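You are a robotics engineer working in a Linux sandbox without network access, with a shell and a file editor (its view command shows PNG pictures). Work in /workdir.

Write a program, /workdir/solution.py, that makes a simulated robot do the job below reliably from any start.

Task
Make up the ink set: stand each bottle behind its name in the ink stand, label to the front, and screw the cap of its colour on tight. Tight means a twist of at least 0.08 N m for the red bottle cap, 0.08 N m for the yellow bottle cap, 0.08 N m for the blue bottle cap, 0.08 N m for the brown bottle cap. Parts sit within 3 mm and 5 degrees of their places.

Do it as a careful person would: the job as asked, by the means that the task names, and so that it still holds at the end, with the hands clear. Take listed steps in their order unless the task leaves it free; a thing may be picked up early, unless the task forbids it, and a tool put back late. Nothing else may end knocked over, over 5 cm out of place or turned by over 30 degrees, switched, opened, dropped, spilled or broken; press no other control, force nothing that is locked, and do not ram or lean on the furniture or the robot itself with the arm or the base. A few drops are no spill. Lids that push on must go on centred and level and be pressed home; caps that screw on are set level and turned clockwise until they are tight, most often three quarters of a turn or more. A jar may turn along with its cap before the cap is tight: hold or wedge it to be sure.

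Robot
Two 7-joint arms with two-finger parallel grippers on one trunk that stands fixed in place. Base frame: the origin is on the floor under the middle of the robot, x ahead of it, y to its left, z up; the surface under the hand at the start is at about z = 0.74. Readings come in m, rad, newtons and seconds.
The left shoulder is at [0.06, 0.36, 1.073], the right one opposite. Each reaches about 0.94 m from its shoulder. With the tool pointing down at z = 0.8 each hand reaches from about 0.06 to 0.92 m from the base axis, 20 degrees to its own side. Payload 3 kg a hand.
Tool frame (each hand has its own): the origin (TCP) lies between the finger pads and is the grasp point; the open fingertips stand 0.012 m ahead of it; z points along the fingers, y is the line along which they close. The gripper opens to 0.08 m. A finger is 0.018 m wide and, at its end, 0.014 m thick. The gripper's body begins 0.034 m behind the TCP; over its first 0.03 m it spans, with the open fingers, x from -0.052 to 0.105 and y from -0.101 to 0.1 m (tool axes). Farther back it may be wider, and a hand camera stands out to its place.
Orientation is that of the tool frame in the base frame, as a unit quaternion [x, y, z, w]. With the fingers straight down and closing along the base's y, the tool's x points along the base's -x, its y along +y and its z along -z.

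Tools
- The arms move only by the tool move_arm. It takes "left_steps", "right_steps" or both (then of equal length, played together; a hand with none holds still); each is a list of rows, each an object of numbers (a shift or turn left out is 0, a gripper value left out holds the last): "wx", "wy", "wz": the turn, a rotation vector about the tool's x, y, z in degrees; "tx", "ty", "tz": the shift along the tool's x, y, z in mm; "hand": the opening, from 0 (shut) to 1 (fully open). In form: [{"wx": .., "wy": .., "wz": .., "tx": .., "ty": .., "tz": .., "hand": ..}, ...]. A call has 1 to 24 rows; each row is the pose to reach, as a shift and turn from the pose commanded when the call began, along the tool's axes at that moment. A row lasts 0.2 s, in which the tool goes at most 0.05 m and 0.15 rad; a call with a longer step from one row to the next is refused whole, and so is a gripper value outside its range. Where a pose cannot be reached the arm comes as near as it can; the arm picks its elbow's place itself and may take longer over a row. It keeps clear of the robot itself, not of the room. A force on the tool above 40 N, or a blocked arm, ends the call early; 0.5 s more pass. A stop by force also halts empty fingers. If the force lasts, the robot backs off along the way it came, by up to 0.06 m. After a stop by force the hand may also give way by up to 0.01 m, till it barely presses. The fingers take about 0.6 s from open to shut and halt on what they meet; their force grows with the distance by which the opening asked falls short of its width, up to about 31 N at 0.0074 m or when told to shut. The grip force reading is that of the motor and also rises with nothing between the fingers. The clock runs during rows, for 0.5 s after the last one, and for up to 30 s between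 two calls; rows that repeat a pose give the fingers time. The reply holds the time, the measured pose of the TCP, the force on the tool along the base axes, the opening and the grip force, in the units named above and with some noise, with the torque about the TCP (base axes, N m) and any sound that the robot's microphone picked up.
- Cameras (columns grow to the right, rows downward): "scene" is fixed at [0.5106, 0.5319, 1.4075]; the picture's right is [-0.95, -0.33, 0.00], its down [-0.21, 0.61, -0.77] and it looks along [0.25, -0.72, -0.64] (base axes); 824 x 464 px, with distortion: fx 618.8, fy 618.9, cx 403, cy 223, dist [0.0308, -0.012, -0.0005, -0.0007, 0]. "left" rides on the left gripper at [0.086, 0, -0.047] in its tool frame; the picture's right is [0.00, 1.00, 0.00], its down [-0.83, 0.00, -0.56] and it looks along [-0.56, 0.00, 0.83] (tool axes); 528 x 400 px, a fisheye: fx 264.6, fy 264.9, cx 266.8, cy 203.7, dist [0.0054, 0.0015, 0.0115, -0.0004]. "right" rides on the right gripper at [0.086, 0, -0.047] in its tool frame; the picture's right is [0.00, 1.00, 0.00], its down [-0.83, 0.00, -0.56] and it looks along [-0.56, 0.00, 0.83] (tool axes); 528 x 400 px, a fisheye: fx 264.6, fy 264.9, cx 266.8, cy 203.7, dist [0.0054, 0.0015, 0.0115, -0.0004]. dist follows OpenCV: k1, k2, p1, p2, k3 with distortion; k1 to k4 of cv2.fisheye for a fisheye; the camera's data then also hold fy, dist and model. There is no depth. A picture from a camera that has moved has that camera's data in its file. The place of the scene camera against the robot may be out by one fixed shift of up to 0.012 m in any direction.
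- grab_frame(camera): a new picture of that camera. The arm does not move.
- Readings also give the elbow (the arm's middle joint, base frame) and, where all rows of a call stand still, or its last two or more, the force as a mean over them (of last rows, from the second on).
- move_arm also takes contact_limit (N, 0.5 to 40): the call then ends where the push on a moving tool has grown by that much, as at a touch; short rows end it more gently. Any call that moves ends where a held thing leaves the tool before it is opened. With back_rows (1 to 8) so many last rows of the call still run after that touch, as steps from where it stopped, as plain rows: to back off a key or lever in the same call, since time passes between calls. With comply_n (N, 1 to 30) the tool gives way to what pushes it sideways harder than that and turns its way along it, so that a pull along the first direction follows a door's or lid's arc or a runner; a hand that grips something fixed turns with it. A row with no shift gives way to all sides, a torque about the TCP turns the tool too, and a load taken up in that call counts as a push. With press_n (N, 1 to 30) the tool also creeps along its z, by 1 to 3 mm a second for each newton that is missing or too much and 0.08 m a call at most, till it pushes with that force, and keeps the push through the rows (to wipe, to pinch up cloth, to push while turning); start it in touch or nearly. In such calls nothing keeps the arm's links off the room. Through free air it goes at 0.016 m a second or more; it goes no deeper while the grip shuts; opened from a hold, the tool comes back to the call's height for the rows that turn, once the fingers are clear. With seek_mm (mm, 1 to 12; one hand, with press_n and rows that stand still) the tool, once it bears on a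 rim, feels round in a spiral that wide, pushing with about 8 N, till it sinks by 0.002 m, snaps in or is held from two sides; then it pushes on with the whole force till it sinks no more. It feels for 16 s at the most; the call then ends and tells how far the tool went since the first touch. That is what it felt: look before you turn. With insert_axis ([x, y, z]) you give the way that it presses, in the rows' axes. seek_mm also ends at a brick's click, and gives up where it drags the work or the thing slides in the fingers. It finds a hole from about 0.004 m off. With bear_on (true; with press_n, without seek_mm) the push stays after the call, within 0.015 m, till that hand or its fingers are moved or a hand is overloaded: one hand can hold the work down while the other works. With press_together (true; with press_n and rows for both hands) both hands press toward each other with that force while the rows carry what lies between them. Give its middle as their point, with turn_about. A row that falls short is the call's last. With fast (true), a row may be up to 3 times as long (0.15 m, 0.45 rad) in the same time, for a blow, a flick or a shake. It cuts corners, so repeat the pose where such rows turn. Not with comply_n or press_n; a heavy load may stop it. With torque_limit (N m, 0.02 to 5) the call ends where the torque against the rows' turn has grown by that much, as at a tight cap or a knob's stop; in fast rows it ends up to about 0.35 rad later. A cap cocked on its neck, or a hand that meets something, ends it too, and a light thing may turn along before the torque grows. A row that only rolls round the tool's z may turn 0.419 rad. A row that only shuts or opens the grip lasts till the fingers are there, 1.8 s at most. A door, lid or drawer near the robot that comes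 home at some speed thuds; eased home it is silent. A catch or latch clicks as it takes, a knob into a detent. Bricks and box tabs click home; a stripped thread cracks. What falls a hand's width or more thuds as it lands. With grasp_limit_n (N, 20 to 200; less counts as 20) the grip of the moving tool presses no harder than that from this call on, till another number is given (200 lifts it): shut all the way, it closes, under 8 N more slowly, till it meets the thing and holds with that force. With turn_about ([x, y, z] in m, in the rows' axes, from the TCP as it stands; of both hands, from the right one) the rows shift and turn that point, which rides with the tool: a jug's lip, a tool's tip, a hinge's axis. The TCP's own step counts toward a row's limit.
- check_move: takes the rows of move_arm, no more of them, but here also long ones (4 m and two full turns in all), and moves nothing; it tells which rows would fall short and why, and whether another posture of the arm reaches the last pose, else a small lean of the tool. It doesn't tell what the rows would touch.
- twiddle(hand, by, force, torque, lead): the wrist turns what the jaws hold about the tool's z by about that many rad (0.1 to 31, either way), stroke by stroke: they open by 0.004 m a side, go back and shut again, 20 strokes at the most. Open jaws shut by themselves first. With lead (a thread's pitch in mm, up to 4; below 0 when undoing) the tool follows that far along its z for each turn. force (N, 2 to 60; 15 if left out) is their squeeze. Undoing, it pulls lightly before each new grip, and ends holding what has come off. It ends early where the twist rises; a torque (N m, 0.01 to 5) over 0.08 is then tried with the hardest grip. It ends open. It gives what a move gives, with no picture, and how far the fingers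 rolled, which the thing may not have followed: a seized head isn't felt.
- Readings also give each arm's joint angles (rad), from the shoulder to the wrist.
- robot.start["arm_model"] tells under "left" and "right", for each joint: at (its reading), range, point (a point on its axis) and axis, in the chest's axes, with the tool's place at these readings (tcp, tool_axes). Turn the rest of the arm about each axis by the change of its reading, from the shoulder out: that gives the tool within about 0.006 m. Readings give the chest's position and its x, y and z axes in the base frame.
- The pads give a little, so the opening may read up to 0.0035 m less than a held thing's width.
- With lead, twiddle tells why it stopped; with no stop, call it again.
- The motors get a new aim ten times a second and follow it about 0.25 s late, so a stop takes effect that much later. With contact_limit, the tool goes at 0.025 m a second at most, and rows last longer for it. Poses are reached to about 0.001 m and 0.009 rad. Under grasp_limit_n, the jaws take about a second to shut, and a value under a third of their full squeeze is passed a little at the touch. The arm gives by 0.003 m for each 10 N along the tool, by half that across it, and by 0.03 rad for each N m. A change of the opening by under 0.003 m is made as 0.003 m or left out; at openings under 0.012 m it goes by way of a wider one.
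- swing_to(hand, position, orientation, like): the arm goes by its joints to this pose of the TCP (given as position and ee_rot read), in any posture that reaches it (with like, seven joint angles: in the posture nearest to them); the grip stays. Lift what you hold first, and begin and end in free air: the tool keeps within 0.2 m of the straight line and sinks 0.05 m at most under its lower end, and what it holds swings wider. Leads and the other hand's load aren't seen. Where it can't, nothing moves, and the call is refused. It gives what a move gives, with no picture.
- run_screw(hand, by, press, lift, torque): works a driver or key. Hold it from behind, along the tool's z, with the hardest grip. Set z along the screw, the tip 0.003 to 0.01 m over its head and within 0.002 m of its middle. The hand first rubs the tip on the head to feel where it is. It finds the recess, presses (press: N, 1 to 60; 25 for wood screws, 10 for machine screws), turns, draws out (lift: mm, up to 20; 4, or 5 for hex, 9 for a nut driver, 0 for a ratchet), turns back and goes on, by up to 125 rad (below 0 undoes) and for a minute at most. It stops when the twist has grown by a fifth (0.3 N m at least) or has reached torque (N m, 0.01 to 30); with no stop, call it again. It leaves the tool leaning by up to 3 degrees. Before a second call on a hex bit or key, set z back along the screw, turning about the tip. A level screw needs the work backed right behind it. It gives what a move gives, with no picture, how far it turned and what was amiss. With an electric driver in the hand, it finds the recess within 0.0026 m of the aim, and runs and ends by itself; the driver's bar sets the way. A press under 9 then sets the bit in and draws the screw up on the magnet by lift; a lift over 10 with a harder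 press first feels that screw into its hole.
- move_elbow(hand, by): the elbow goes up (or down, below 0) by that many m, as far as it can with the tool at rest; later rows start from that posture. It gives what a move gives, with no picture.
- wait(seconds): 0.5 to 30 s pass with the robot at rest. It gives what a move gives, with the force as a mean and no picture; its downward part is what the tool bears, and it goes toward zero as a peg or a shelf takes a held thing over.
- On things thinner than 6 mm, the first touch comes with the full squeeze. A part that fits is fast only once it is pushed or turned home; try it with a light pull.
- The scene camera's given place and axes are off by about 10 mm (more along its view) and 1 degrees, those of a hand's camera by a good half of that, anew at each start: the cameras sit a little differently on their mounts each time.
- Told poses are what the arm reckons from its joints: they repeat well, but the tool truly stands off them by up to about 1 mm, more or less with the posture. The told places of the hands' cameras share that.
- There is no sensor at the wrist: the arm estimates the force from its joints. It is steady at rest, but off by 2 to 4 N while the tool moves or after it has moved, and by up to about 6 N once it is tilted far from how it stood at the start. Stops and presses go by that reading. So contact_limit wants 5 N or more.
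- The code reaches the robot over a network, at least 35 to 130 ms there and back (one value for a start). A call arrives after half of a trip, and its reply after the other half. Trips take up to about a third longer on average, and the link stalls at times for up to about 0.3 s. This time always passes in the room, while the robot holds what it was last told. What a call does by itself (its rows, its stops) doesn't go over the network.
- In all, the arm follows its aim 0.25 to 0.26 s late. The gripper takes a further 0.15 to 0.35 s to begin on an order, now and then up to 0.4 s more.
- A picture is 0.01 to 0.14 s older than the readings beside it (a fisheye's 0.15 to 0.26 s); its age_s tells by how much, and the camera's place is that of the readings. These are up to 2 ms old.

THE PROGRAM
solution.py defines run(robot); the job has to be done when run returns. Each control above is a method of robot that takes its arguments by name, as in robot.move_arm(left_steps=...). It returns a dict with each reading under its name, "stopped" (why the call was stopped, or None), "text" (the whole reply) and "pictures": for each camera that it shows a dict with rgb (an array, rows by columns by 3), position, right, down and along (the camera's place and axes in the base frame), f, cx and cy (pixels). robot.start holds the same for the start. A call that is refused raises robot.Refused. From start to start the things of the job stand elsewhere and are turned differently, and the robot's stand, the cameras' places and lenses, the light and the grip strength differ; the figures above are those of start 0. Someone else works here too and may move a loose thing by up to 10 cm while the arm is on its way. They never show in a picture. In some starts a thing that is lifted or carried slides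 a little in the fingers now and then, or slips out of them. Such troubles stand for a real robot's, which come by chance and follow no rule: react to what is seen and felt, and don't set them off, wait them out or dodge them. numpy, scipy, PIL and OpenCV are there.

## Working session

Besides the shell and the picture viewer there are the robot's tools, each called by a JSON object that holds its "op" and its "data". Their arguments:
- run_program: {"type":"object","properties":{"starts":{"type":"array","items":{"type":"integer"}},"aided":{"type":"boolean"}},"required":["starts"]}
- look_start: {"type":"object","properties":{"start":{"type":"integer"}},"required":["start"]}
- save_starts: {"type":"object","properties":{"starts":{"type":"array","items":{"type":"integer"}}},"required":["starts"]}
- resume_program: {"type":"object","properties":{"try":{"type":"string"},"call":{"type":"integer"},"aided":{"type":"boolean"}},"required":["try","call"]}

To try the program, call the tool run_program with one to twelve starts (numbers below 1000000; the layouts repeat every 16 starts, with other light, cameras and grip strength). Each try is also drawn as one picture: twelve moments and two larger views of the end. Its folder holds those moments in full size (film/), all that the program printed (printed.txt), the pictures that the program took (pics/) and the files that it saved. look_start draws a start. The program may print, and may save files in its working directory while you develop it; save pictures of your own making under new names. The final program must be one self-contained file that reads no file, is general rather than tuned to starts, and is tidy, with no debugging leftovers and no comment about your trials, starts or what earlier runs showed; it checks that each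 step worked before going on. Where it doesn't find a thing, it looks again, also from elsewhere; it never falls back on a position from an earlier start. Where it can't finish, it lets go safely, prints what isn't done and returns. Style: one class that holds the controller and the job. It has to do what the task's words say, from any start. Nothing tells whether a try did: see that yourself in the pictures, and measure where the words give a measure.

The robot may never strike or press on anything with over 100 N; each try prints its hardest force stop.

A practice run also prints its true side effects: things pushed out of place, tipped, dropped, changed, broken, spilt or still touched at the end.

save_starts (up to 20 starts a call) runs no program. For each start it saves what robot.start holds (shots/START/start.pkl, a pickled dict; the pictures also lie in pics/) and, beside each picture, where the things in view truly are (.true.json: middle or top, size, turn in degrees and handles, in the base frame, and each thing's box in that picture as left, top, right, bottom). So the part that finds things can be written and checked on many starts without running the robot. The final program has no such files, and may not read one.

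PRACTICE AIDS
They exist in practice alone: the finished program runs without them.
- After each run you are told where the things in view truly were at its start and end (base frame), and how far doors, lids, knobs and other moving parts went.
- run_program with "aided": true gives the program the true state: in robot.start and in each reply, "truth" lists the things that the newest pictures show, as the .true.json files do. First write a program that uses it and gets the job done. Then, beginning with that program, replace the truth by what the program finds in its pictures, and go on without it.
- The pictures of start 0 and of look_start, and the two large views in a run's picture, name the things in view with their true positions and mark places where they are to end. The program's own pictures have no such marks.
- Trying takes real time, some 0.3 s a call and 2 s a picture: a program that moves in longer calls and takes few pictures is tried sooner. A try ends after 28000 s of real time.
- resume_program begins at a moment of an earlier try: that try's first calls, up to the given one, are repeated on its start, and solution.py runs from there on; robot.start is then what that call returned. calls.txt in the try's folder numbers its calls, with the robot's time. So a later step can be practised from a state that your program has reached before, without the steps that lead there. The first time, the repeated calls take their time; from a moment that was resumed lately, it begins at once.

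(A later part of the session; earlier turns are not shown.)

{"op": "run_program", "data": {"starts": [319,317,322,323,324,325,326,327,328,329,330,331]}}

```text
start 319: the program ran to its end; ended at 71 s after 42 calls; force stops 0; side effects: none; picture: runs/031_start319/film.png
truly, at the start (base frame, m): madder ink bottle middle [0.702, 0.283, 0.775], turned -79.0 degrees; weld ink bottle middle [0.668, -0.006, 0.775], turned -117.0 degrees; woad ink bottle middle [0.693, 0.126, 0.775], turned -90.0 degrees; walnut ink bottle middle [0.758, 0.215, 0.775], turned -85.0 degrees; red bottle cap middle [0.598, -0.081, 0.748], turned -87.0 degrees; yellow bottle cap middle [0.603, -0.014, 0.748], turned 153.0 degrees; blue bottle cap middle [0.714, -0.09, 0.748], turned -50.0 degrees; brown bottle cap middle [0.737, -0.174, 0.748], turned -125.0 degrees; pine brush head middle [0.8, 0.378, 0.786], turned -90.0 degrees; hemp brush head middle [0.8, 0.419, 0.786], turned -90.0 degrees; brush yoke middle [0.67, 0.47, 0.745], turned -87.0 degrees; flax brush head middle [0.8, 0.46, 0.786], turned -90.0 degrees; heather brush head middle [0.8, 0.501, 0.786], turned -90.0 degrees; ink stand middle [0.78, 0.03, 0.754], turned -90.0 degrees; rush brush head middle [0.8, 0.542, 0.786], turned -90.0 degrees; ink set leaflet middle [0.95, 0.142, 0.873], turned -87.0 degrees
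truly, at the end (base frame, m): madder ink bottle middle [0.702, 0.283, 0.775], turned -79.0 degrees; weld ink bottle middle [0.668, -0.006, 0.775], turned -117.0 degrees; woad ink bottle middle [0.693, 0.126, 0.775], turned -90.0 degrees; walnut ink bottle middle [0.758, 0.215, 0.775], turned -85.0 degrees; red bottle cap middle [0.598, -0.081, 0.748], turned -87.0 degrees; yellow bottle cap middle [0.603, -0.014, 0.748], turned 153.0 degrees; blue bottle cap middle [0.714, -0.09, 0.748], turned -50.0 degrees; brown bottle cap middle [0.737, -0.174, 0.748], turned -125.0 degrees; brush yoke middle [0.67, 0.47, 0.745], turned -87.0 degrees; grooved cheek middle [0.61, -0.635, 0.75], turned -90.0 degrees; grooved cheek middle [0.658, -0.635, 0.75], turned 90.0 degrees; mould divider middle [0.74, -0.565, 0.75], turned -87.0 degrees; flax brush head middle [0.8, 0.46, 0.786], turned -90.0 degrees; heather brush head middle [0.8, 0.501, 0.786], turned -90.0 degrees; hemp brush head middle [0.8, 0.419, 0.786], turned -90.0 degrees; rush brush head middle [0.8, 0.542, 0.786], turned -90.0 degrees
{'SLID ': 0, 'TRUE SLIDE': 0, 'DROPPED': 0, 'NO ROUTE': 0, 'NOT SEEN': 0, 'PICK = False': 0, 'LOOK_FROM': 0, 'LOWER': 0, 'TURN_OVER': 0} AttributeError: 'types.SimpleNamespace' object has no attribute 'arm'

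start 317: the program ran to its end; ended at 72 s after 41 calls; force stops 0; side effects: none; picture: runs/031_start317/film.png
truly, at the start (base frame, m): madder ink bottle middle [0.605, 0.345, 0.775], turned 37.0 degrees; weld ink bottle middle [0.55, 0.034, 0.775], turned -122.0 degrees; woad ink bottle middle [0.631, 0.199, 0.775], turned -122.0 degrees; walnut ink bottle middle [0.734, 0.272, 0.775], turned -107.0 degrees; red bottle cap middle [0.629, -0.177, 0.748], turned -53.0 degrees; yellow bottle cap middle [0.627, 0.054, 0.748], turned 144.0 degrees; blue bottle cap middle [0.659, -0.037, 0.748], turned -118.0 degrees; brown bottle cap middle [0.561, -0.094, 0.748], turned -116.0 degrees; pine brush head middle [0.75, 0.428, 0.786], turned -90.0 degrees; hemp brush head middle [0.75, 0.469, 0.786], turned -90.0 degrees; brush yoke middle [0.62, 0.52, 0.745], turned -87.0 degrees; ink stand middle [0.73, 0.08, 0.754], turned -90.0 degrees; flax brush head middle [0.75, 0.51, 0.786], turned -90.0 degrees; heather brush head middle [0.75, 0.551, 0.786], turned -90.0 degrees
truly, at the end (base frame, m): madder ink bottle middle [0.605, 0.345, 0.775], turned 37.0 degrees; weld ink bottle middle [0.55, 0.034, 0.775], turned -122.0 degrees; woad ink bottle middle [0.631, 0.199, 0.775], turned -122.0 degrees; walnut ink bottle middle [0.734, 0.272, 0.775], turned -107.0 degrees; red bottle cap middle [0.629, -0.177, 0.748], turned -53.0 degrees; yellow bottle cap middle [0.627, 0.054, 0.748], turned 144.0 degrees; blue bottle cap middle [0.659, -0.037, 0.748], turned -118.0 degrees; brown bottle cap middle [0.561, -0.094, 0.748], turned -116.0 degrees; grooved cheek middle [0.56, -0.585, 0.75], turned -90.0 degrees; grooved cheek middle [0.608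, -0.585, 0.75], turned 90.0 degrees; mould divider middle [0.69, -0.515, 0.75], turned -87.0 degrees; hemp brush head middle [0.75, 0.469, 0.786], turned -90.0 degrees; pine brush head middle [0.75, 0.428, 0.786], turned -90.0 degrees; mould divider middle [0.69, -0.562, 0.75], turned -92.0 degrees; mould divider middle [0.69, -0.609, 0.75], turned -88.0 degrees; mould divider middle [0.69, -0.656, 0.75], turned -94.0 degrees
{'SLID ': 0, 'TRUE SLIDE': 0, 'DROPPED': 0, 'NO ROUTE': 0, 'NOT SEEN': 0, 'PICK = False': 0, 'LOOK_FROM': 0, 'LOWER': 0, 'TURN_OVER': 0} AttributeError: 'types.SimpleNamespace' object has no attribute 'arm'

start 322: the program ran to its end; ended at 70 s after 42 calls; force stops 0; side effects: none; picture: runs/031_start322/film.png
truly, at the start (base frame, m): madder ink bottle middle [0.769, 0.318, 0.775], turned -75.0 degrees; weld ink bottle middle [0.738, 0.098, 0.775], turned 107.0 degrees; woad ink bottle middle [0.647, 0.09, 0.775], turned -112.0 degrees; walnut ink bottle middle [0.67, 0.167, 0.775], turned -23.0 degrees; red bottle cap middle [0.664, -0.126, 0.748], turned -110.0 degrees; yellow bottle cap middle [0.671, 0.001, 0.748], turned 108.0 degrees; blue bottle cap middle [0.822, -0.197, 0.748], turned -55.0 degrees; brown bottle cap middle [0.741, -0.054, 0.748], turned -122.0 degrees; brush yoke middle [0.72, 0.47, 0.745], turned -87.0 degrees
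truly, at the end (base frame, m): madder ink bottle middle [0.769, 0.318, 0.775], turned -75.0 degrees; weld ink bottle middle [0.738, 0.098, 0.775], turned 107.0 degrees; woad ink bottle middle [0.647, 0.09, 0.775], turned -112.0 degrees; walnut ink bottle middle [0.67, 0.167, 0.775], turned -23.0 degrees; red bottle cap middle [0.664, -0.126, 0.748], turned -110.0 degrees; yellow bottle cap middle [0.671, 0.001, 0.748], turned 108.0 degrees; blue bottle cap middle [0.822, -0.197, 0.748], turned -55.0 degrees; brown bottle cap middle [0.741, -0.054, 0.748], turned -122.0 degrees; grooved cheek middle [0.66, -0.635, 0.75], turned -90.0 degrees; brush yoke middle [0.72, 0.47, 0.745], turned -87.0 degrees; grooved cheek middle [0.708, -0.635, 0.75], turned 90.0 degrees; mould divider middle [0.79, -0.565, 0.75], turned -87.0 degrees; flax brush head middle [0.85, 0.46, 0.786], turned -90.0 degrees; heather brush head middle [0.85, 0.501, 0.786], turned -90.0 degrees; mould divider middle [0.79, -0.612, 0.75], turned -92.0 degrees; hemp brush head middle [0.85, 0.419, 0.786], turned -90.0 degrees
{'SLID ': 0, 'TRUE SLIDE': 0, 'DROPPED': 0, 'NO ROUTE': 0, 'NOT SEEN': 0, 'PICK = False': 0, 'LOOK_FROM': 0, 'LOWER': 0, 'TURN_OVER': 0} AttributeError: 'types.SimpleNamespace' object has no attribute 'arm'

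start 323: the program ran to its end; ended at 71 s after 41 calls; force stops 0; side effects: none; picture: runs/031_start323/film.png
truly, at the start (base frame, m): madder ink bottle middle [0.627, 0.294, 0.775], turned 61.0 degrees; weld ink bottle middle [0.664, 0.088, 0.775], turned -2.0 degrees; woad ink bottle middle [0.696, 0.241, 0.775], turned -74.0 degrees; walnut ink bottle middle [0.792, 0.208, 0.775], turned -83.0 degrees; red bottle cap middle [0.592, -0.136, 0.748], turned -122.0 degrees; yellow bottle cap middle [0.614, 0.032, 0.748], turned -63.0 degrees; blue bottle cap middle [0.621, -0.212, 0.748], turned 28.0 degrees; brown bottle cap middle [0.695, -0.067, 0.748], turned 133.0 degrees; brush yoke middle [0.67, 0.47, 0.745], turned -87.0 degrees; pine brush head middle [0.8, 0.378, 0.786], turned -90.0 degrees; hemp brush head middle [0.8, 0.419, 0.786], turned -90.0 degrees; flax brush head middle [0.8, 0.46, 0.786], turned -90.0 degrees; heather brush head middle [0.8, 0.501, 0.786], turned -90.0 degrees; ink stand middle [0.78, 0.03, 0.754], turned -90.0 degrees; rush brush head middle [0.8, 0.542, 0.786], turned -90.0 degrees; mould divider middle [0.74, -0.565, 0.75], turned -87.0 degrees
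truly, at the end (base frame, m): madder ink bottle middle [0.627, 0.294, 0.775], turned 61.0 degrees; weld ink bottle middle [0.664, 0.088, 0.775], turned -2.0 degrees; woad ink bottle middle [0.696, 0.241, 0.775], turned -74.0 degrees; walnut ink bottle middle [0.792, 0.208, 0.775], turned -83.0 degrees; red bottle cap middle [0.592, -0.136, 0.748], turned -122.0 degrees; yellow bottle cap middle [0.614, 0.032, 0.748], turned -63.0 degrees; blue bottle cap middle [0.621, -0.212, 0.748], turned 28.0 degrees; brown bottle cap middle [0.695, -0.067, 0.748], turned 133.0 degrees; brush yoke middle [0.67, 0.47, 0.745], turned -87.0 degrees; grooved cheek middle [0.61, -0.635, 0.75], turned -90.0 degrees; grooved cheek middle [0.658, -0.635, 0.75], turned 90.0 degrees; mould divider middle [0.74, -0.565, 0.75], turned -87.0 degrees; flax brush head middle [0.8, 0.46, 0.786], turned -90.0 degrees; heather brush head middle [0.8, 0.501, 0.786], turned -90.0 degrees; hemp brush head middle [0.8, 0.419, 0.786], turned -90.0 degrees; rush brush head middle [0.8, 0.542, 0.786], turned -90.0 degrees
{'SLID ': 0, 'TRUE SLIDE': 0, 'DROPPED': 0, 'NO ROUTE': 0, 'NOT SEEN': 0, 'PICK = False': 0, 'LOOK_FROM': 0, 'LOWER': 0, 'TURN_OVER': 0} AttributeError: 'types.SimpleNamespace' object has no attribute 'arm'

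start 324: the program ran to its end; ended at 70 s after 41 calls; force stops 0; side effects: none; picture: runs/031_start324/film.png
truly, at the start (base frame, m): madder ink bottle middle [0.605, 0.35, 0.775], turned -76.0 degrees; weld ink bottle middle [0.616, 0.178, 0.775], turned -154.0 degrees; woad ink bottle middle [0.67, 0.283, 0.775], turned 68.0 degrees; walnut ink bottle middle [0.803, 0.372, 0.775], turned -100.0 degrees; red bottle cap middle [0.62, -0.06, 0.748], turned -63.0 degrees; yellow bottle cap middle [0.612, 0.05, 0.748], turned -112.0 degrees; blue bottle cap middle [0.755, -0.116, 0.748], turned -41.0 degrees; brown bottle cap middle [0.691, 0.008, 0.748], turned -58.0 degrees; pine brush head middle [0.8, 0.478, 0.786], turned -90.0 degrees; brush yoke middle [0.67, 0.57, 0.745], turned -87.0 degrees; hemp brush head middle [0.8, 0.519, 0.786], turned -90.0 degrees; ink stand middle [0.78, 0.13, 0.754], turned -90.0 degrees; flax brush head middle [0.8, 0.56, 0.786], turned -90.0 degrees
truly, at the end (base frame, m): madder ink bottle middle [0.605, 0.35, 0.775], turned -76.0 degrees; weld ink bottle middle [0.616, 0.178, 0.775], turned -154.0 degrees; woad ink bottle middle [0.67, 0.283, 0.775], turned 68.0 degrees; walnut ink bottle middle [0.803, 0.372, 0.775], turned -100.0 degrees; red bottle cap middle [0.62, -0.06, 0.748], turned -63.0 degrees; yellow bottle cap middle [0.612, 0.05, 0.748], turned -112.0 degrees; blue bottle cap middle [0.755, -0.116, 0.748], turned -41.0 degrees; brown bottle cap middle [0.691, 0.008, 0.748], turned -58.0 degrees; grooved cheek middle [0.61, -0.535, 0.75], turned -90.0 degrees; grooved cheek middle [0.658, -0.535, 0.75], turned 90.0 degrees; brush yoke middle [0.67, 0.57, 0.745], turned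 -87.0 degrees; mould divider middle [0.74, -0.465, 0.75], turned -87.0 degrees; mould divider middle [0.74, -0.512, 0.75], turned -92.0 degrees; mould divider middle [0.74, -0.559, 0.75], turned -88.0 degrees; pine brush head middle [0.8, 0.478, 0.786], turned -90.0 degrees; hemp brush head middle [0.8, 0.519, 0.786], turned -90.0 degrees
{'SLID ': 0, 'TRUE SLIDE': 0, 'DROPPED': 0, 'NO ROUTE': 0, 'NOT SEEN': 0, 'PICK = False': 0, 'LOOK_FROM': 0, 'LOWER': 0, 'TURN_OVER': 0} AttributeError: 'types.SimpleNamespace' object has no attribute 'arm'

start 325: the program ran to its end; ended at 71 s after 41 calls; force stops 0; side effects: none; picture: runs/031_start325/film.png
truly, at the start (base frame, m): madder ink bottle middle [0.595, 0.221, 0.775], turned -78.0 degrees; weld ink bottle middle [0.64, 0.018, 0.775], turned 90.0 degrees; woad ink bottle middle [0.616, 0.125, 0.775], turned -85.0 degrees; walnut ink bottle middle [0.766, 0.24, 0.775], turned -70.0 degrees; red bottle cap middle [0.678, -0.217, 0.748], turned -115.0 degrees; yellow bottle cap middle [0.715, -0.096, 0.748], turned -152.0 degrees; blue bottle cap middle [0.761, -0.201, 0.748], turned -146.0 degrees; brown bottle cap middle [0.616, -0.12, 0.748], turned -62.0 degrees; pine brush head middle [0.8, 0.378, 0.786], turned -90.0 degrees; brush yoke middle [0.67, 0.47, 0.745], turned -87.0 degrees; ink stand middle [0.78, 0.03, 0.754], turned -90.0 degrees; hemp brush head middle [0.8, 0.419, 0.786], turned -90.0 degrees
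truly, at the end (base frame, m): madder ink bottle middle [0.595, 0.221, 0.775], turned -78.0 degrees; weld ink bottle middle [0.64, 0.018, 0.775], turned 90.0 degrees; woad ink bottle middle [0.616, 0.125, 0.775], turned -85.0 degrees; walnut ink bottle middle [0.766, 0.24, 0.775], turned -70.0 degrees; red bottle cap middle [0.678, -0.217, 0.748], turned -115.0 degrees; yellow bottle cap middle [0.715, -0.096, 0.748], turned -152.0 degrees; blue bottle cap middle [0.761, -0.201, 0.748], turned -146.0 degrees; brown bottle cap middle [0.616, -0.12, 0.748], turned -62.0 degrees; brush yoke middle [0.67, 0.47, 0.745], turned -87.0 degrees; grooved cheek middle [0.61, -0.635, 0.75], turned -90.0 degrees; grooved cheek middle [0.658, -0.635, 0.75], turned 90.0 degrees; mould divider middle [0.74, -0.565, 0.75], turned -87.0 degrees; flax brush head middle [0.8, 0.46, 0.786], turned -90.0 degrees; heather brush head middle [0.8, 0.501, 0.786], turned -90.0 degrees; hemp brush head middle [0.8, 0.419, 0.786], turned -90.0 degrees; rush brush head middle [0.8, 0.542, 0.786], turned -90.0 degrees
{'SLID ': 0, 'TRUE SLIDE': 0, 'DROPPED': 0, 'NO ROUTE': 0, 'NOT SEEN': 0, 'PICK = False': 0, 'LOOK_FROM': 0, 'LOWER': 0, 'TURN_OVER': 0} AttributeError: 'types.SimpleNamespace' object has no attribute 'arm'

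start 326: the program ran to its end; ended at 72 s after 41 calls; force stops 0; side effects: none; picture: runs/031_start326/film.png
truly, at the start (base frame, m): madder ink bottle middle [0.64, 0.274, 0.775], turned -63.0 degrees; weld ink bottle middle [0.63, 0.062, 0.775], turned 86.0 degrees; woad ink bottle middle [0.555, 0.076, 0.775], turned -57.0 degrees; walnut ink bottle middle [0.618, 0.152, 0.775], turned -63.0 degrees; red bottle cap middle [0.728, -0.161, 0.748], turned 138.0 degrees; yellow bottle cap middle [0.603, -0.01, 0.748], turned -32.0 degrees; blue bottle cap middle [0.561, -0.149, 0.748], turned -42.0 degrees; brown bottle cap middle [0.631, -0.157, 0.748], turned -88.0 degrees; pine brush head middle [0.75, 0.378, 0.786], turned -90.0 degrees; hemp brush head middle [0.75, 0.419, 0.786], turned -90.0 degrees; flax brush head middle [0.75, 0.46, 0.786], turned -90.0 degrees; brush yoke middle [0.62, 0.47, 0.745], turned -87.0 degrees; heather brush head middle [0.75, 0.501, 0.786], turned -90.0 degrees; rush brush head middle [0.75, 0.542, 0.786], turned -90.0 degrees; ink stand middle [0.73, 0.03, 0.754], turned -90.0 degrees; ink set leaflet middle [0.898, -0.025, 0.873], turned -85.0 degrees
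truly, at the end (base frame, m): madder ink bottle middle [0.64, 0.274, 0.775], turned -63.0 degrees; weld ink bottle middle [0.63, 0.062, 0.775], turned 86.0 degrees; woad ink bottle middle [0.555, 0.076, 0.775], turned -57.0 degrees; walnut ink bottle middle [0.618, 0.152, 0.775], turned -63.0 degrees; red bottle cap middle [0.728, -0.161, 0.748], turned 138.0 degrees; yellow bottle cap middle [0.603, -0.01, 0.748], turned -32.0 degrees; blue bottle cap middle [0.561, -0.149, 0.748], turned -42.0 degrees; brown bottle cap middle [0.631, -0.157, 0.748], turned -88.0 degrees; brush yoke middle [0.62, 0.47, 0.745], turned -87.0 degrees; grooved cheek middle [0.56, -0.635, 0.75], turned -90.0 degrees; grooved cheek middle [0.608, -0.635, 0.75], turned 90.0 degrees; heather brush head middle [0.75, 0.501, 0.786], turned -90.0 degrees; flax brush head middle [0.75, 0.46, 0.786], turned -90.0 degrees; mould divider middle [0.69, -0.565, 0.75], turned -87.0 degrees; rush brush head middle [0.75, 0.542, 0.786], turned -90.0 degrees; hemp brush head middle [0.75, 0.419, 0.786], turned -90.0 degrees
{'SLID ': 0, 'TRUE SLIDE': 0, 'DROPPED': 0, 'NO ROUTE': 0, 'NOT SEEN': 0, 'PICK = False': 0, 'LOOK_FROM': 0, 'LOWER': 0, 'TURN_OVER': 0} AttributeError: 'types.SimpleNamespace' object has no attribute 'arm'

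start 327: the program ran to its end; ended at 73 s after 42 calls; force stops 0; side effects: none; picture: runs/031_start327/film.png
truly, at the start (base frame, m): madder ink bottle middle [0.771, 0.314, 0.775], turned -107.0 degrees; weld ink bottle middle [0.738, 0.083, 0.775], turned -97.0 degrees; woad ink bottle middle [0.684, 0.223, 0.775], turned -108.0 degrees; walnut ink bottle middle [0.842, 0.288, 0.775], turned -31.0 degrees; red bottle cap middle [0.799, -0.156, 0.748], turned 117.0 degrees; yellow bottle cap middle [0.736, -0.069, 0.748], turned 17.0 degrees; blue bottle cap middle [0.793, -0.23, 0.748], turned 31.0 degrees; brown bottle cap middle [0.677, -0.169, 0.748], turned -114.0 degrees
truly, at the end (base frame, m): madder ink bottle middle [0.771, 0.314, 0.775], turned -107.0 degrees; weld ink bottle middle [0.738, 0.083, 0.775], turned -97.0 degrees; woad ink bottle middle [0.684, 0.223, 0.775], turned -108.0 degrees; walnut ink bottle middle [0.842, 0.288, 0.775], turned -31.0 degrees; red bottle cap middle [0.799, -0.156, 0.748], turned 117.0 degrees; yellow bottle cap middle [0.736, -0.069, 0.748], turned 17.0 degrees; blue bottle cap middle [0.793, -0.23, 0.748], turned 31.0 degrees; brown bottle cap middle [0.677, -0.169, 0.748], turned -114.0 degrees; grooved cheek middle [0.66, -0.635, 0.75], turned -90.0 degrees; brush yoke middle [0.72, 0.47, 0.745], turned -87.0 degrees; grooved cheek middle [0.708, -0.635, 0.75], turned 90.0 degrees; mould divider middle [0.79, -0.565, 0.75], turned -87.0 degrees; flax brush head middle [0.85, 0.46, 0.786], turned -90.0 degrees; heather brush head middle [0.85, 0.501, 0.786], turned -90.0 degrees; mould divider middle [0.79, -0.612, 0.75], turned -92.0 degrees; hemp brush head middle [0.85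, 0.419, 0.786], turned -90.0 degrees
{'SLID ': 0, 'TRUE SLIDE': 0, 'DROPPED': 0, 'NO ROUTE': 0, 'NOT SEEN': 0, 'PICK = False': 0, 'LOOK_FROM': 0, 'LOWER': 0, 'TURN_OVER': 0} AttributeError: 'types.SimpleNamespace' object has no attribute 'arm'

start 328: the program ran to its end; ended at 70 s after 41 calls; force stops 0; side effects: none; picture: runs/031_start328/film.png
truly, at the start (base frame, m): madder ink bottle middle [0.601, 0.28, 0.775], turned -64.0 degrees; weld ink bottle middle [0.619, 0.035, 0.775], turned -90.0 degrees; woad ink bottle middle [0.707, 0.153, 0.775], turned -158.0 degrees; walnut ink bottle middle [0.678, 0.302, 0.775], turned -113.0 degrees; red bottle cap middle [0.674, -0.158, 0.748], turned -79.0 degrees; yellow bottle cap middle [0.697, 0.017, 0.748], turned 152.0 degrees; blue bottle cap middle [0.817, -0.133, 0.748], turned -107.0 degrees; brown bottle cap middle [0.645, -0.066, 0.748], turned -60.0 degrees; pine brush head middle [0.8, 0.428, 0.786], turned -90.0 degrees; hemp brush head middle [0.8, 0.469, 0.786], turned -90.0 degrees; ink stand middle [0.78, 0.08, 0.754], turned -90.0 degrees; brush yoke middle [0.67, 0.52, 0.745], turned -87.0 degrees; flax brush head middle [0.8, 0.51, 0.786], turned -90.0 degrees; heather brush head middle [0.8, 0.551, 0.786], turned -90.0 degrees; mould divider middle [0.74, -0.515, 0.75], turned -87.0 degrees
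truly, at the end (base frame, m): madder ink bottle middle [0.601, 0.28, 0.775], turned -64.0 degrees; weld ink bottle middle [0.619, 0.035, 0.775], turned -90.0 degrees; woad ink bottle middle [0.707, 0.153, 0.775], turned -158.0 degrees; walnut ink bottle middle [0.678, 0.302, 0.775], turned -113.0 degrees; red bottle cap middle [0.674, -0.158, 0.748], turned -79.0 degrees; yellow bottle cap middle [0.697, 0.017, 0.748], turned 152.0 degrees; blue bottle cap middle [0.817, -0.133, 0.748], turned -107.0 degrees; brown bottle cap middle [0.645, -0.066, 0.748], turned -60.0 degrees; grooved cheek middle [0.61, -0.585, 0.75], turned -90.0 degrees; brush yoke middle [0.67, 0.52, 0.745], turned -87.0 degrees; grooved cheek middle [0.658, -0.585, 0.75], turned 90.0 degrees; mould divider middle [0.74, -0.515, 0.75], turned -87.0 degrees; mould divider middle [0.74, -0.562, 0.75], turned -92.0 degrees; hemp brush head middle [0.8, 0.469, 0.786], turned -90.0 degrees; flax brush head middle [0.8, 0.51, 0.786], turned -90.0 degrees; pine brush head middle [0.8, 0.428, 0.786], turned -90.0 degrees
{'SLID ': 0, 'TRUE SLIDE': 0, 'DROPPED': 0, 'NO ROUTE': 0, 'NOT SEEN': 0, 'PICK = False': 0, 'LOOK_FROM': 0, 'LOWER': 0, 'TURN_OVER': 0} AttributeError: 'types.SimpleNamespace' object has no attribute 'arm'

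start 329: the program ran to its end; ended at 73 s after 41 calls; force stops 0; side effects: none; picture: runs/031_start329/film.png
truly, at the start (base frame, m): madder ink bottle middle [0.738, 0.264, 0.775], turned 104.0 degrees; weld ink bottle middle [0.594, 0.071, 0.775], turned -171.0 degrees; woad ink bottle middle [0.586, 0.157, 0.775], turned -71.0 degrees; walnut ink bottle middle [0.729, 0.185, 0.775], turned -138.0 degrees; red bottle cap middle [0.54, -0.23, 0.748], turned -81.0 degrees; yellow bottle cap middle [0.622, -0.065, 0.748], turned 94.0 degrees; blue bottle cap middle [0.691, -0.271, 0.748], turned -46.0 degrees; brown bottle cap middle [0.57, -0.108, 0.748], turned -76.0 degrees; pine brush head middle [0.75, 0.328, 0.786], turned -90.0 degrees; hemp brush head middle [0.75, 0.369, 0.786], turned -90.0 degrees; flax brush head middle [0.75, 0.41, 0.786], turned -90.0 degrees; heather brush head middle [0.75, 0.451, 0.786], turned -90.0 degrees; brush yoke middle [0.62, 0.42, 0.745], turned -87.0 degrees; rush brush head middle [0.75, 0.492, 0.786], turned -90.0 degrees; ink stand middle [0.73, -0.02, 0.754], turned -90.0 degrees; mould divider middle [0.69, -0.615, 0.75], turned -87.0 degrees
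truly, at the end (base frame, m): madder ink bottle middle [0.738, 0.264, 0.775], turned 104.0 degrees; weld ink bottle middle [0.594, 0.071, 0.775], turned -171.0 degrees; woad ink bottle middle [0.586, 0.157, 0.775], turned -71.0 degrees; walnut ink bottle middle [0.729, 0.185, 0.775], turned -138.0 degrees; red bottle cap middle [0.54, -0.23, 0.748], turned -81.0 degrees; yellow bottle cap middle [0.622, -0.065, 0.748], turned 94.0 degrees; blue bottle cap middle [0.691, -0.271, 0.748], turned -46.0 degrees; brown bottle cap middle [0.57, -0.108, 0.748], turned -76.0 degrees; brush yoke middle [0.62, 0.42, 0.745], turned -87.0 degrees; rush brush head middle [0.75, 0.492, 0.786], turned -90.0 degrees; heather brush head middle [0.75, 0.451, 0.786], turned -90.0 degrees; flax brush head middle [0.75, 0.41, 0.786], turned -90.0 degrees; grooved cheek middle [0.56, -0.685, 0.75], turned -90.0 degrees; hemp brush head middle [0.75, 0.369, 0.786], turned -90.0 degrees; grooved cheek middle [0.608, -0.685, 0.75], turned 90.0 degrees; mould divider middle [0.69, -0.615, 0.75], turned -87.0 degrees
{'SLID ': 0, 'TRUE SLIDE': 0, 'DROPPED': 0, 'NO ROUTE': 0, 'NOT SEEN': 0, 'PICK = False': 0, 'LOOK_FROM': 0, 'LOWER': 0, 'TURN_OVER': 0} AttributeError: 'types.SimpleNamespace' object has no attribute 'arm'

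start 330: the program ran to its end; ended at 74 s after 42 calls; force stops 0; side effects: none; picture: runs/031_start330/film.png
truly, at the start (base frame, m): madder ink bottle middle [0.735, 0.281, 0.775], turned -71.0 degrees; weld ink bottle middle [0.674, -0.01, 0.775], turned -103.0 degrees; woad ink bottle middle [0.65, 0.148, 0.775], turned 40.0 degrees; walnut ink bottle middle [0.82, 0.231, 0.775], turned -90.0 degrees; red bottle cap middle [0.6, -0.161, 0.748], turned -115.0 degrees; yellow bottle cap middle [0.692, -0.146, 0.748], turned 71.0 degrees; blue bottle cap middle [0.752, -0.259, 0.748], turned -95.0 degrees; brown bottle cap middle [0.644, -0.218, 0.748], turned -64.0 degrees; brush yoke middle [0.67, 0.42, 0.745], turned -87.0 degrees; pine brush head middle [0.8, 0.328, 0.786], turned -90.0 degrees; hemp brush head middle [0.8, 0.369, 0.786], turned -90.0 degrees; flax brush head middle [0.8, 0.41, 0.786], turned -90.0 degrees; heather brush head middle [0.8, 0.451, 0.786], turned -90.0 degrees; rush brush head middle [0.8, 0.492, 0.786], turned -90.0 degrees; ink stand middle [0.78, -0.02, 0.754], turned -90.0 degrees; ink set leaflet middle [0.971, -0.071, 0.873], turned -85.0 degrees
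truly, at the end (base frame, m): madder ink bottle middle [0.735, 0.281, 0.775], turned -71.0 degrees; weld ink bottle middle [0.674, -0.01, 0.775], turned -103.0 degrees; woad ink bottle middle [0.65, 0.148, 0.775], turned 40.0 degrees; walnut ink bottle middle [0.82, 0.231, 0.775], turned -90.0 degrees; red bottle cap middle [0.6, -0.161, 0.748], turned -115.0 degrees; yellow bottle cap middle [0.692, -0.146, 0.748], turned 71.0 degrees; blue bottle cap middle [0.752, -0.259, 0.748], turned -95.0 degrees; brown bottle cap middle [0.644, -0.218, 0.748], turned -64.0 degrees; brush yoke middle [0.67, 0.42, 0.745], turned -87.0 degrees; grooved cheek middle [0.61, -0.685, 0.75], turned -90.0 degrees; grooved cheek middle [0.658, -0.685, 0.75], turned 90.0 degrees; rush brush head middle [0.8, 0.492, 0.786], turned -90.0 degrees; heather brush head middle [0.8, 0.451, 0.786], turned -90.0 degrees; flax brush head middle [0.8, 0.41, 0.786], turned -90.0 degrees; mould divider middle [0.74, -0.615, 0.75], turned -87.0 degrees; hemp brush head middle [0.8, 0.369, 0.786], turned -90.0 degrees
{'SLID ': 0, 'TRUE SLIDE': 0, 'DROPPED': 0, 'NO ROUTE': 0, 'NOT SEEN': 0, 'PICK = False': 0, 'LOOK_FROM': 0, 'LOWER': 0, 'TURN_OVER': 0} AttributeError: 'types.SimpleNamespace' object has no attribute 'arm'

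start 331: the program ran to its end; ended at 69 s after 41 calls; force stops 0; side effects: none; picture: runs/031_start331/film.png
truly, at the start (base frame, m): madder ink bottle middle [0.692, 0.36, 0.775], turned -110.0 degrees; weld ink bottle middle [0.7, 0.142, 0.775], turned 102.0 degrees; woad ink bottle middle [0.66, 0.254, 0.775], turned -92.0 degrees; walnut ink bottle middle [0.724, 0.25, 0.775], turned -108.0 degrees; red bottle cap middle [0.641, -0.197, 0.748], turned -86.0 degrees; yellow bottle cap middle [0.665, 0.038, 0.748], turned -65.0 degrees; blue bottle cap middle [0.721, -0.121, 0.748], turned -122.0 degrees; brown bottle cap middle [0.627, -0.022, 0.748], turned -94.0 degrees; pine brush head middle [0.8, 0.428, 0.786], turned -90.0 degrees; brush yoke middle [0.67, 0.52, 0.745], turned -87.0 degrees; hemp brush head middle [0.8, 0.469, 0.786], turned -90.0 degrees; flax brush head middle [0.8, 0.51, 0.786], turned -90.0 degrees; heather brush head middle [0.8, 0.551, 0.786], turned -90.0 degrees; rush brush head middle [0.8, 0.592, 0.786], turned -90.0 degrees; ink stand middle [0.78, 0.08, 0.754], turned -90.0 degrees
truly, at the end (base frame, m): madder ink bottle middle [0.692, 0.36, 0.775], turned -110.0 degrees; weld ink bottle middle [0.7, 0.142, 0.775], turned 102.0 degrees; woad ink bottle middle [0.66, 0.254, 0.775], turned -92.0 degrees; walnut ink bottle middle [0.724, 0.25, 0.775], turned -108.0 degrees; red bottle cap middle [0.641, -0.197, 0.748], turned -86.0 degrees; yellow bottle cap middle [0.665, 0.038, 0.748], turned -65.0 degrees; blue bottle cap middle [0.721, -0.121, 0.748], turned -122.0 degrees; brown bottle cap middle [0.627, -0.022, 0.748], turned -94.0 degrees; grooved cheek middle [0.61, -0.585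, 0.75], turned -90.0 degrees; brush yoke middle [0.67, 0.52, 0.745], turned -87.0 degrees; grooved cheek middle [0.658, -0.585, 0.75], turned 90.0 degrees; mould divider middle [0.74, -0.515, 0.75], turned -87.0 degrees; mould divider middle [0.74, -0.562, 0.75], turned -92.0 degrees; hemp brush head middle [0.8, 0.469, 0.786], turned -90.0 degrees; flax brush head middle [0.8, 0.51, 0.786], turned -90.0 degrees; pine brush head middle [0.8, 0.428, 0.786], turned -90.0 degrees
{'SLID ': 0, 'TRUE SLIDE': 0, 'DROPPED': 0, 'NO ROUTE': 0, 'NOT SEEN': 0, 'PICK = False': 0, 'LOOK_FROM': 0, 'LOWER': 0, 'TURN_OVER': 0} AttributeError: 'types.SimpleNamespace' object has no attribute 'arm'
```

```bash
cd /workdir && cat build.sh && cat dev/devtail.py && wc src/*.py
```

```text
#!/bin/bash
cd /workdir
cat src/a_head.py src/b_see.py src/c_move.py src/d_job.py > dev/inkv.py
if [ "$1" = final ]; then cat dev/inkv.py src/e_run.py > solution.py; else cat dev/inkv.py dev/devtail.py > solution.py; [ -n "$1" ] && echo "$1" >> solution.py; fi
python -c "import solution"


import pickle, time, traceback
np.set_printoptions(precision=1, suppress=True, linewidth=220)
def _f(v):
    if isinstance(v, SimpleNamespace):
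        if hasattr(v, 'lie'): return f'turn({v.arm} {_f(v.pick)} -> {_f(v.put)})'
        if hasattr(v, 'pick'): return f"plan({v.thing.colour} {v.thing.kind} {v.arm} {'home' if v.target.fixed else 'spot'} {_f(v.pick)} -> {_f(v.put)})"
        if hasattr(v, 'kind'): return f"{v.colour} {v.kind}"
        if hasattr(v, 'share'): return f"fit({v.foot*1000} h{v.heading or 0:.1f} tilt{np.degrees(v.axes[:2,2])} n{v.count} {v.share:.2f})"
        if hasattr(v, 'rgb'): return f"view{v.index}"
        return 'ns'
    if isinstance(v, np.ndarray):
        if v.shape == (6,): return str(v * [1000, 1000, 1000, 1, 1, 1])
        if v.shape == (3,): return str(v * 1000)
        if v.shape == (3, 3): return f'az {bearing(v[:, 2]):.0f} tilt {np.degrees(np.arccos(v[2, 2])):.0f}'
        return 'arr'
    if isinstance(v, (float, np.floating)): return f"{v:.4f}"
    if isinstance(v, (list, tuple)): return '(' + ','.join(_f(a) for a in v) + ')'
    return str(v)
class Dev(InkSetJob):
    depth = 0
    def __init__(self, robot):
        super().__init__(robot); self.log = []
    def say(self, *a): print(f"{self.state['t']:6.1f}", ' ' * self.depth, *a)
    def look(self, arm):
        robot = self.robot; job = self
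        class Tap:
            def grab_frame(s, camera):
                o = robot.grab_frame(camera=camera)
                snap = pickle.dumps({k: v for k, v in job.__dict__.items() if k not in ('robot', 'log', 'state')})
                job.log.append((arm, dict(o), dict({k: v for k, v in job.state.items() if k != 'pictures'}, snap=snap))); return o
        self.robot = Tap()
        try: view = super().look(arm)
        finally: self.robot = robot
        view.index = len(self.log) - 1
        return view
    def move(self, arm, *goals, **kw):
        ok = super().move(arm, *goals, **kw)
        o = self.state
        extra = [l[:120] for l in o['text'].split('\n') if not l.startswith(('t:', 'left', 'right', 'chest', 'stopped'))]
        if not ok or extra or 'torque_limit' in kw:
            p, R = self.tool(arm)
            self.say('MOVE', arm, ok, _f(goals[-1]), 'err', (p - goals[-1][:3]) * 1000, Rotation.from_matrix(R @ orientation(goals[-1]).T).as_rotvec(degrees=True), 'F', o[arm + '_ft_force'], 'Tz', o[arm + '_wrist_torque'][2], 'op', o[arm + '_opening'], (o['stopped'] or '')[:70], extra or '')
        return ok
    def note(self, view):
        before = {k: (t.foot, t.heading) for k, t in self.things.items()}
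        super().note(view)
        for k, t in self.things.items():
            f, h = before[k]
            if (f is None) != (t.foot is None) or (f is not None and np.linalg.norm(f - t.foot) > 0.006) or (h is None) != (t.heading is None):
                self.say('NOTE', _f(view), _f(t), _f(f), '->', _f(t.foot), _f(t.heading))
    def check_load(self, view):
        f, R = self.held.foot, self.held.axes
        ok = super().check_load(view)
        now = self.true_in_hand(self.held.thing, view.arm)
        if now is not None and self.gripped is not None:
            d = self.tool(view.arm)[1] @ (now[0] - self.gripped[0]) * 1000
            if np.linalg.norm(d) > 1.8 or now[1] > 2: self.say('TRUE SLIDE', _f(self.held.thing), _f(view), d, 'tilt', now[1])
        if not ok or np.linalg.norm(f - self.held.foot) > 0.0015 or Rotation.from_matrix(self.held.axes @ R.T).magnitude() > 0.04:
            A = self.tool(view.arm)[1]
            self.say('SLID' if ok else 'LOAD NOT SEEN', _f(view), A @ (self.held.foot - f) * 1000, Rotation.from_matrix(A @ self.held.axes @ R.T @ A.T).as_rotvec(degrees=True))
        return ok
    def true_in_hand(self, thing, arm):
        name = thing.colour if thing.kind == 'cap' else dict(red='madder', yellow='weld', blue='woad', brown='walnut')[thing.colour]
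        T = [t for t in self.log[-1][1].get('truth', []) if t['name'].startswith(name)]
        p, R = self.tool(arm)
        return ((np.array(T[0]['centre']) - p) @ R, T[0]['tilt']) if T else None
    def take_measure(self, arm, thing):
        r = super().take_measure(arm, thing); self.gripped = self.true_in_hand(thing, arm); return r
    def still_held(self):
        h = self.held
        if h and not self.holds(h.arm, h.thing): self.say('DROPPED' if self.opening(h.arm) < 0.008 else 'HANGING', _f(h.thing), _f(self.pose[h.arm]), self.opening(h.arm))
        return super().still_held()
    def refit_stand(self, view):
        s = self.stand; r = super().refit_stand(view); self.say('stand', _f(view), (self.stand - s + (0, 0, r, 0)) * [1000, 1000, 1000, 1] if s is not self.stand else 'NO FIT'); return r
    def route(self, arm, goal):
        w = super().route(arm, goal)
        if w is None: self.say('NO ROUTE', arm, _f(self.pose[arm]), _f(goal))
        return w
    def measure(self, view, thing, *a, **k):
        r = super().measure(view, thing, *a, **k)
        if not self.quiet: self.say('measure', _f(view), _f(thing), _f(r))
        return r
    quiet = False
    def measure_best(self, view, thing, *a, **k):
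        self.quiet = True; r = super().measure_best(view, thing, *a, **k); self.quiet = False
        self.say('measure_best', _f(view), _f(thing), _f(r)); return r
    def stroke(self, *a):
        r = super().stroke(*a); self.twists = getattr(self, 'twists', []) + [r and round(r, 2)]; return r
    def tighten0(self, *a):
        self.twists = []; r = InkSetJob.tighten(self, *a); self.say('TWISTS', self.twists); return r
    def line_up(self, plan, *a, **k):
        r = super().line_up(plan, *a, **k)
        if r is not None and 'truth' in self.robot.start:
            T = {t['name']: t for t in self.robot.grab_frame(camera=plan.arm)['truth']}
            self.T = {**getattr(self, 'T', {}), **T}
            st = [t for n, t in self.T.items() if n.startswith('ink stand')]
            me = [t for n, t in T.items() if n.startswith(plan.thing.colour if plan.thing.kind == 'cap' else dict(red='madder', yellow='weld', blue='woad', brown='walnut')[plan.thing.colour])]
            if st and me:
                c = np.array(st[0]['centre'])[:2] + (0, self.slots[plan.thing.colour] * POCKET_PITCH)
                self.say('TRUE OFFSET', _f(plan.thing), plan.arm, _f(r), (np.array(me[0]['centre'])[:2] - c) * 1000, me[0]['yaw'], me[0]['tilt'], 'z', me[0]['centre'][2])
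            else: self.say('TRUE ?', list(T))
        return r
def _trace(name):
    base = getattr(InkSetJob, name)
    def method(self, *a, **k):
        self.depth += 1; t = time.process_time()
        try: r = base(self, *a, **k)
        finally: self.depth -= 1
        self.say(name.upper(), *[_f(v) for v in a if not hasattr(v, 'pick')], '=', _f(r) if name not in ('calibrate', 'find_stand') else (self.stand * [1000, 1000, 1000, 1], self.mount[a[0]] * 1000 if a else ''), f"cpu {time.process_time()-t:.1f}" if name in ('plan', 'plan_righting', 'locate_fallen') else '')
        return r
    setattr(Dev, name, method)
for _n in ['plan', 'pick', 'lower', 'check_bottle', 'plan_strokes', 'cap_lift', 'screw', 'calibrate', 'find_stand', 'release', 'look_from', 'locate_fallen', 'plan_righting', 'turn_over', 'recover']: _trace(_n)
Dev.tighten = Dev.tighten0
INJECT = {}
class Dropper:
    """opens the fingers at a random row of a carry"""
    def __init__(self, robot):
        self.robot = robot; self.start = robot.start; self.Refused = robot.Refused; self.held = None; self.count = {'cap': 0, 'bottle': 0}
        self.rng = np.random.default_rng(int(abs(robot.start['left_position'][0] * 1e4 + robot.start['right_position'][1] * 1e7)) + INJECT.get('seed', 0))
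    def __getattr__(self, n): return getattr(self.robot, n)
    def move_arm(self, **k):
        job = self.job
        if job.held is not self.held:
            self.held = job.held; self.left = None
            if job.held and hasattr(job.held, 'gripped') and self.count[job.held.thing.kind] < INJECT.get(job.held.thing.kind, 0) and job.held.thing.tries == 1:
                self.left = self.rng.uniform(*INJECT.get('rows', (0, 1)))
        rows = job.held and k.get(job.held.arm + '_steps')
        if rows and self.left is not None and 'hand' not in rows[0] and job.carrying:
            if True:
                key = job.held.arm + '_steps'; th = job.held.thing
                n = int(self.left * job.carrying) - job.done
                job.done += len(rows)
                if n < len(rows):
                    self.left = None; self.count[th.kind] += 1; n = max(n - 1, 0)
                    k[key] = rows[:n] + [dict(r, hand=0.6) for r in rows[n:n + 4]]
                    self.robot.move_arm(**k); self.robot.wait(seconds=1.5)
                    o = dict(self.robot.move_arm(**{key: [{'hand': 0}]})); o['stopped'] = 'injected drop'
                    if 'truth' in self.start:
                        name = th.colour if th.kind == 'cap' else dict(red='madder', yellow='weld', blue='woad', brown='walnut')[th.colour]
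                        T = [t for c in ('scene', job.held.arm) for t in self.robot.grab_frame(camera=c)['truth'] if t['name'].startswith(name)]
                        job.say('INJECTED', th.colour, th.kind, 'hand', job.off_stand(np.array(o[job.held.arm + '_position'])) * 1000, [(job.off_stand(np.array(t['centre'])) * 1000, t['tilt'], t['yaw']) for t in T[:1]])
                    return o
        return self.robot.move_arm(**k)
_move = Dev.move
def _carry(self, arm, *goals, **kw):
    self.carrying = len(between([self.pose[arm], *goals], kw.get('step', .035), 8)) + 2 if self.held and kw.get('step') == 0.02 else 0; self.done = 0
    return _move(self, arm, *goals, **kw)
Dev.move = _carry
_advance = Dev.advance
def _adv(self):
    if INJECT.get('nocaps') and not self.pending('bottle', 'loose'): return False
    return _advance(self)
Dev.advance = _adv
_locate = Dev.locate_fallen
def _loc(self, views, bottle, near):
    name = dict(red='madder', yellow='weld', blue='woad', brown='walnut')[bottle.colour]
    T = [t for v in views for t in self.log[v.index][1].get('truth', []) if t['name'].startswith(name)]
    self.say('TRUE LIE', bottle.colour, [v.index for v in views], [(t['centre'], t['tilt'], t['yaw']) for t in T[:1]])
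    r = _locate(self, views, bottle, near)
    if r: self.say('centre', _f(r[0] + 0.035 * r[1][:, 2]))
    return r
Dev.locate_fallen = _loc
def run(robot):
    import sys, io, contextlib
    if INJECT: robot = Dropper(robot)
    job = Dev(robot)
    if INJECT: robot.job = job
    buffer = io.StringIO()
    try:
        with contextlib.redirect_stdout(buffer):
            try: job.run()
            except Exception: print(traceback.format_exc())
    finally:
        text = buffer.getvalue(); open('trace.txt', 'w').write(text)
        pickle.dump(job.log, open('log.pkl', 'wb'))
        print({w: text.count(w) for w in ['SLID ', 'TRUE SLIDE', 'DROPPED', 'NO ROUTE', 'NOT SEEN', 'PICK = False', 'LOOK_FROM', 'LOWER', 'TURN_OVER']}, text.strip().split('\n')[-1][:300])
  306  1790 13463 src/a_head.py
  455  2890 25472 src/b_see.py
  350  2120 18975 src/c_move.py
  495  2360 23105 src/d_job.py
    4     3    45 src/e_run.py
 1610  9163 81060 total
```

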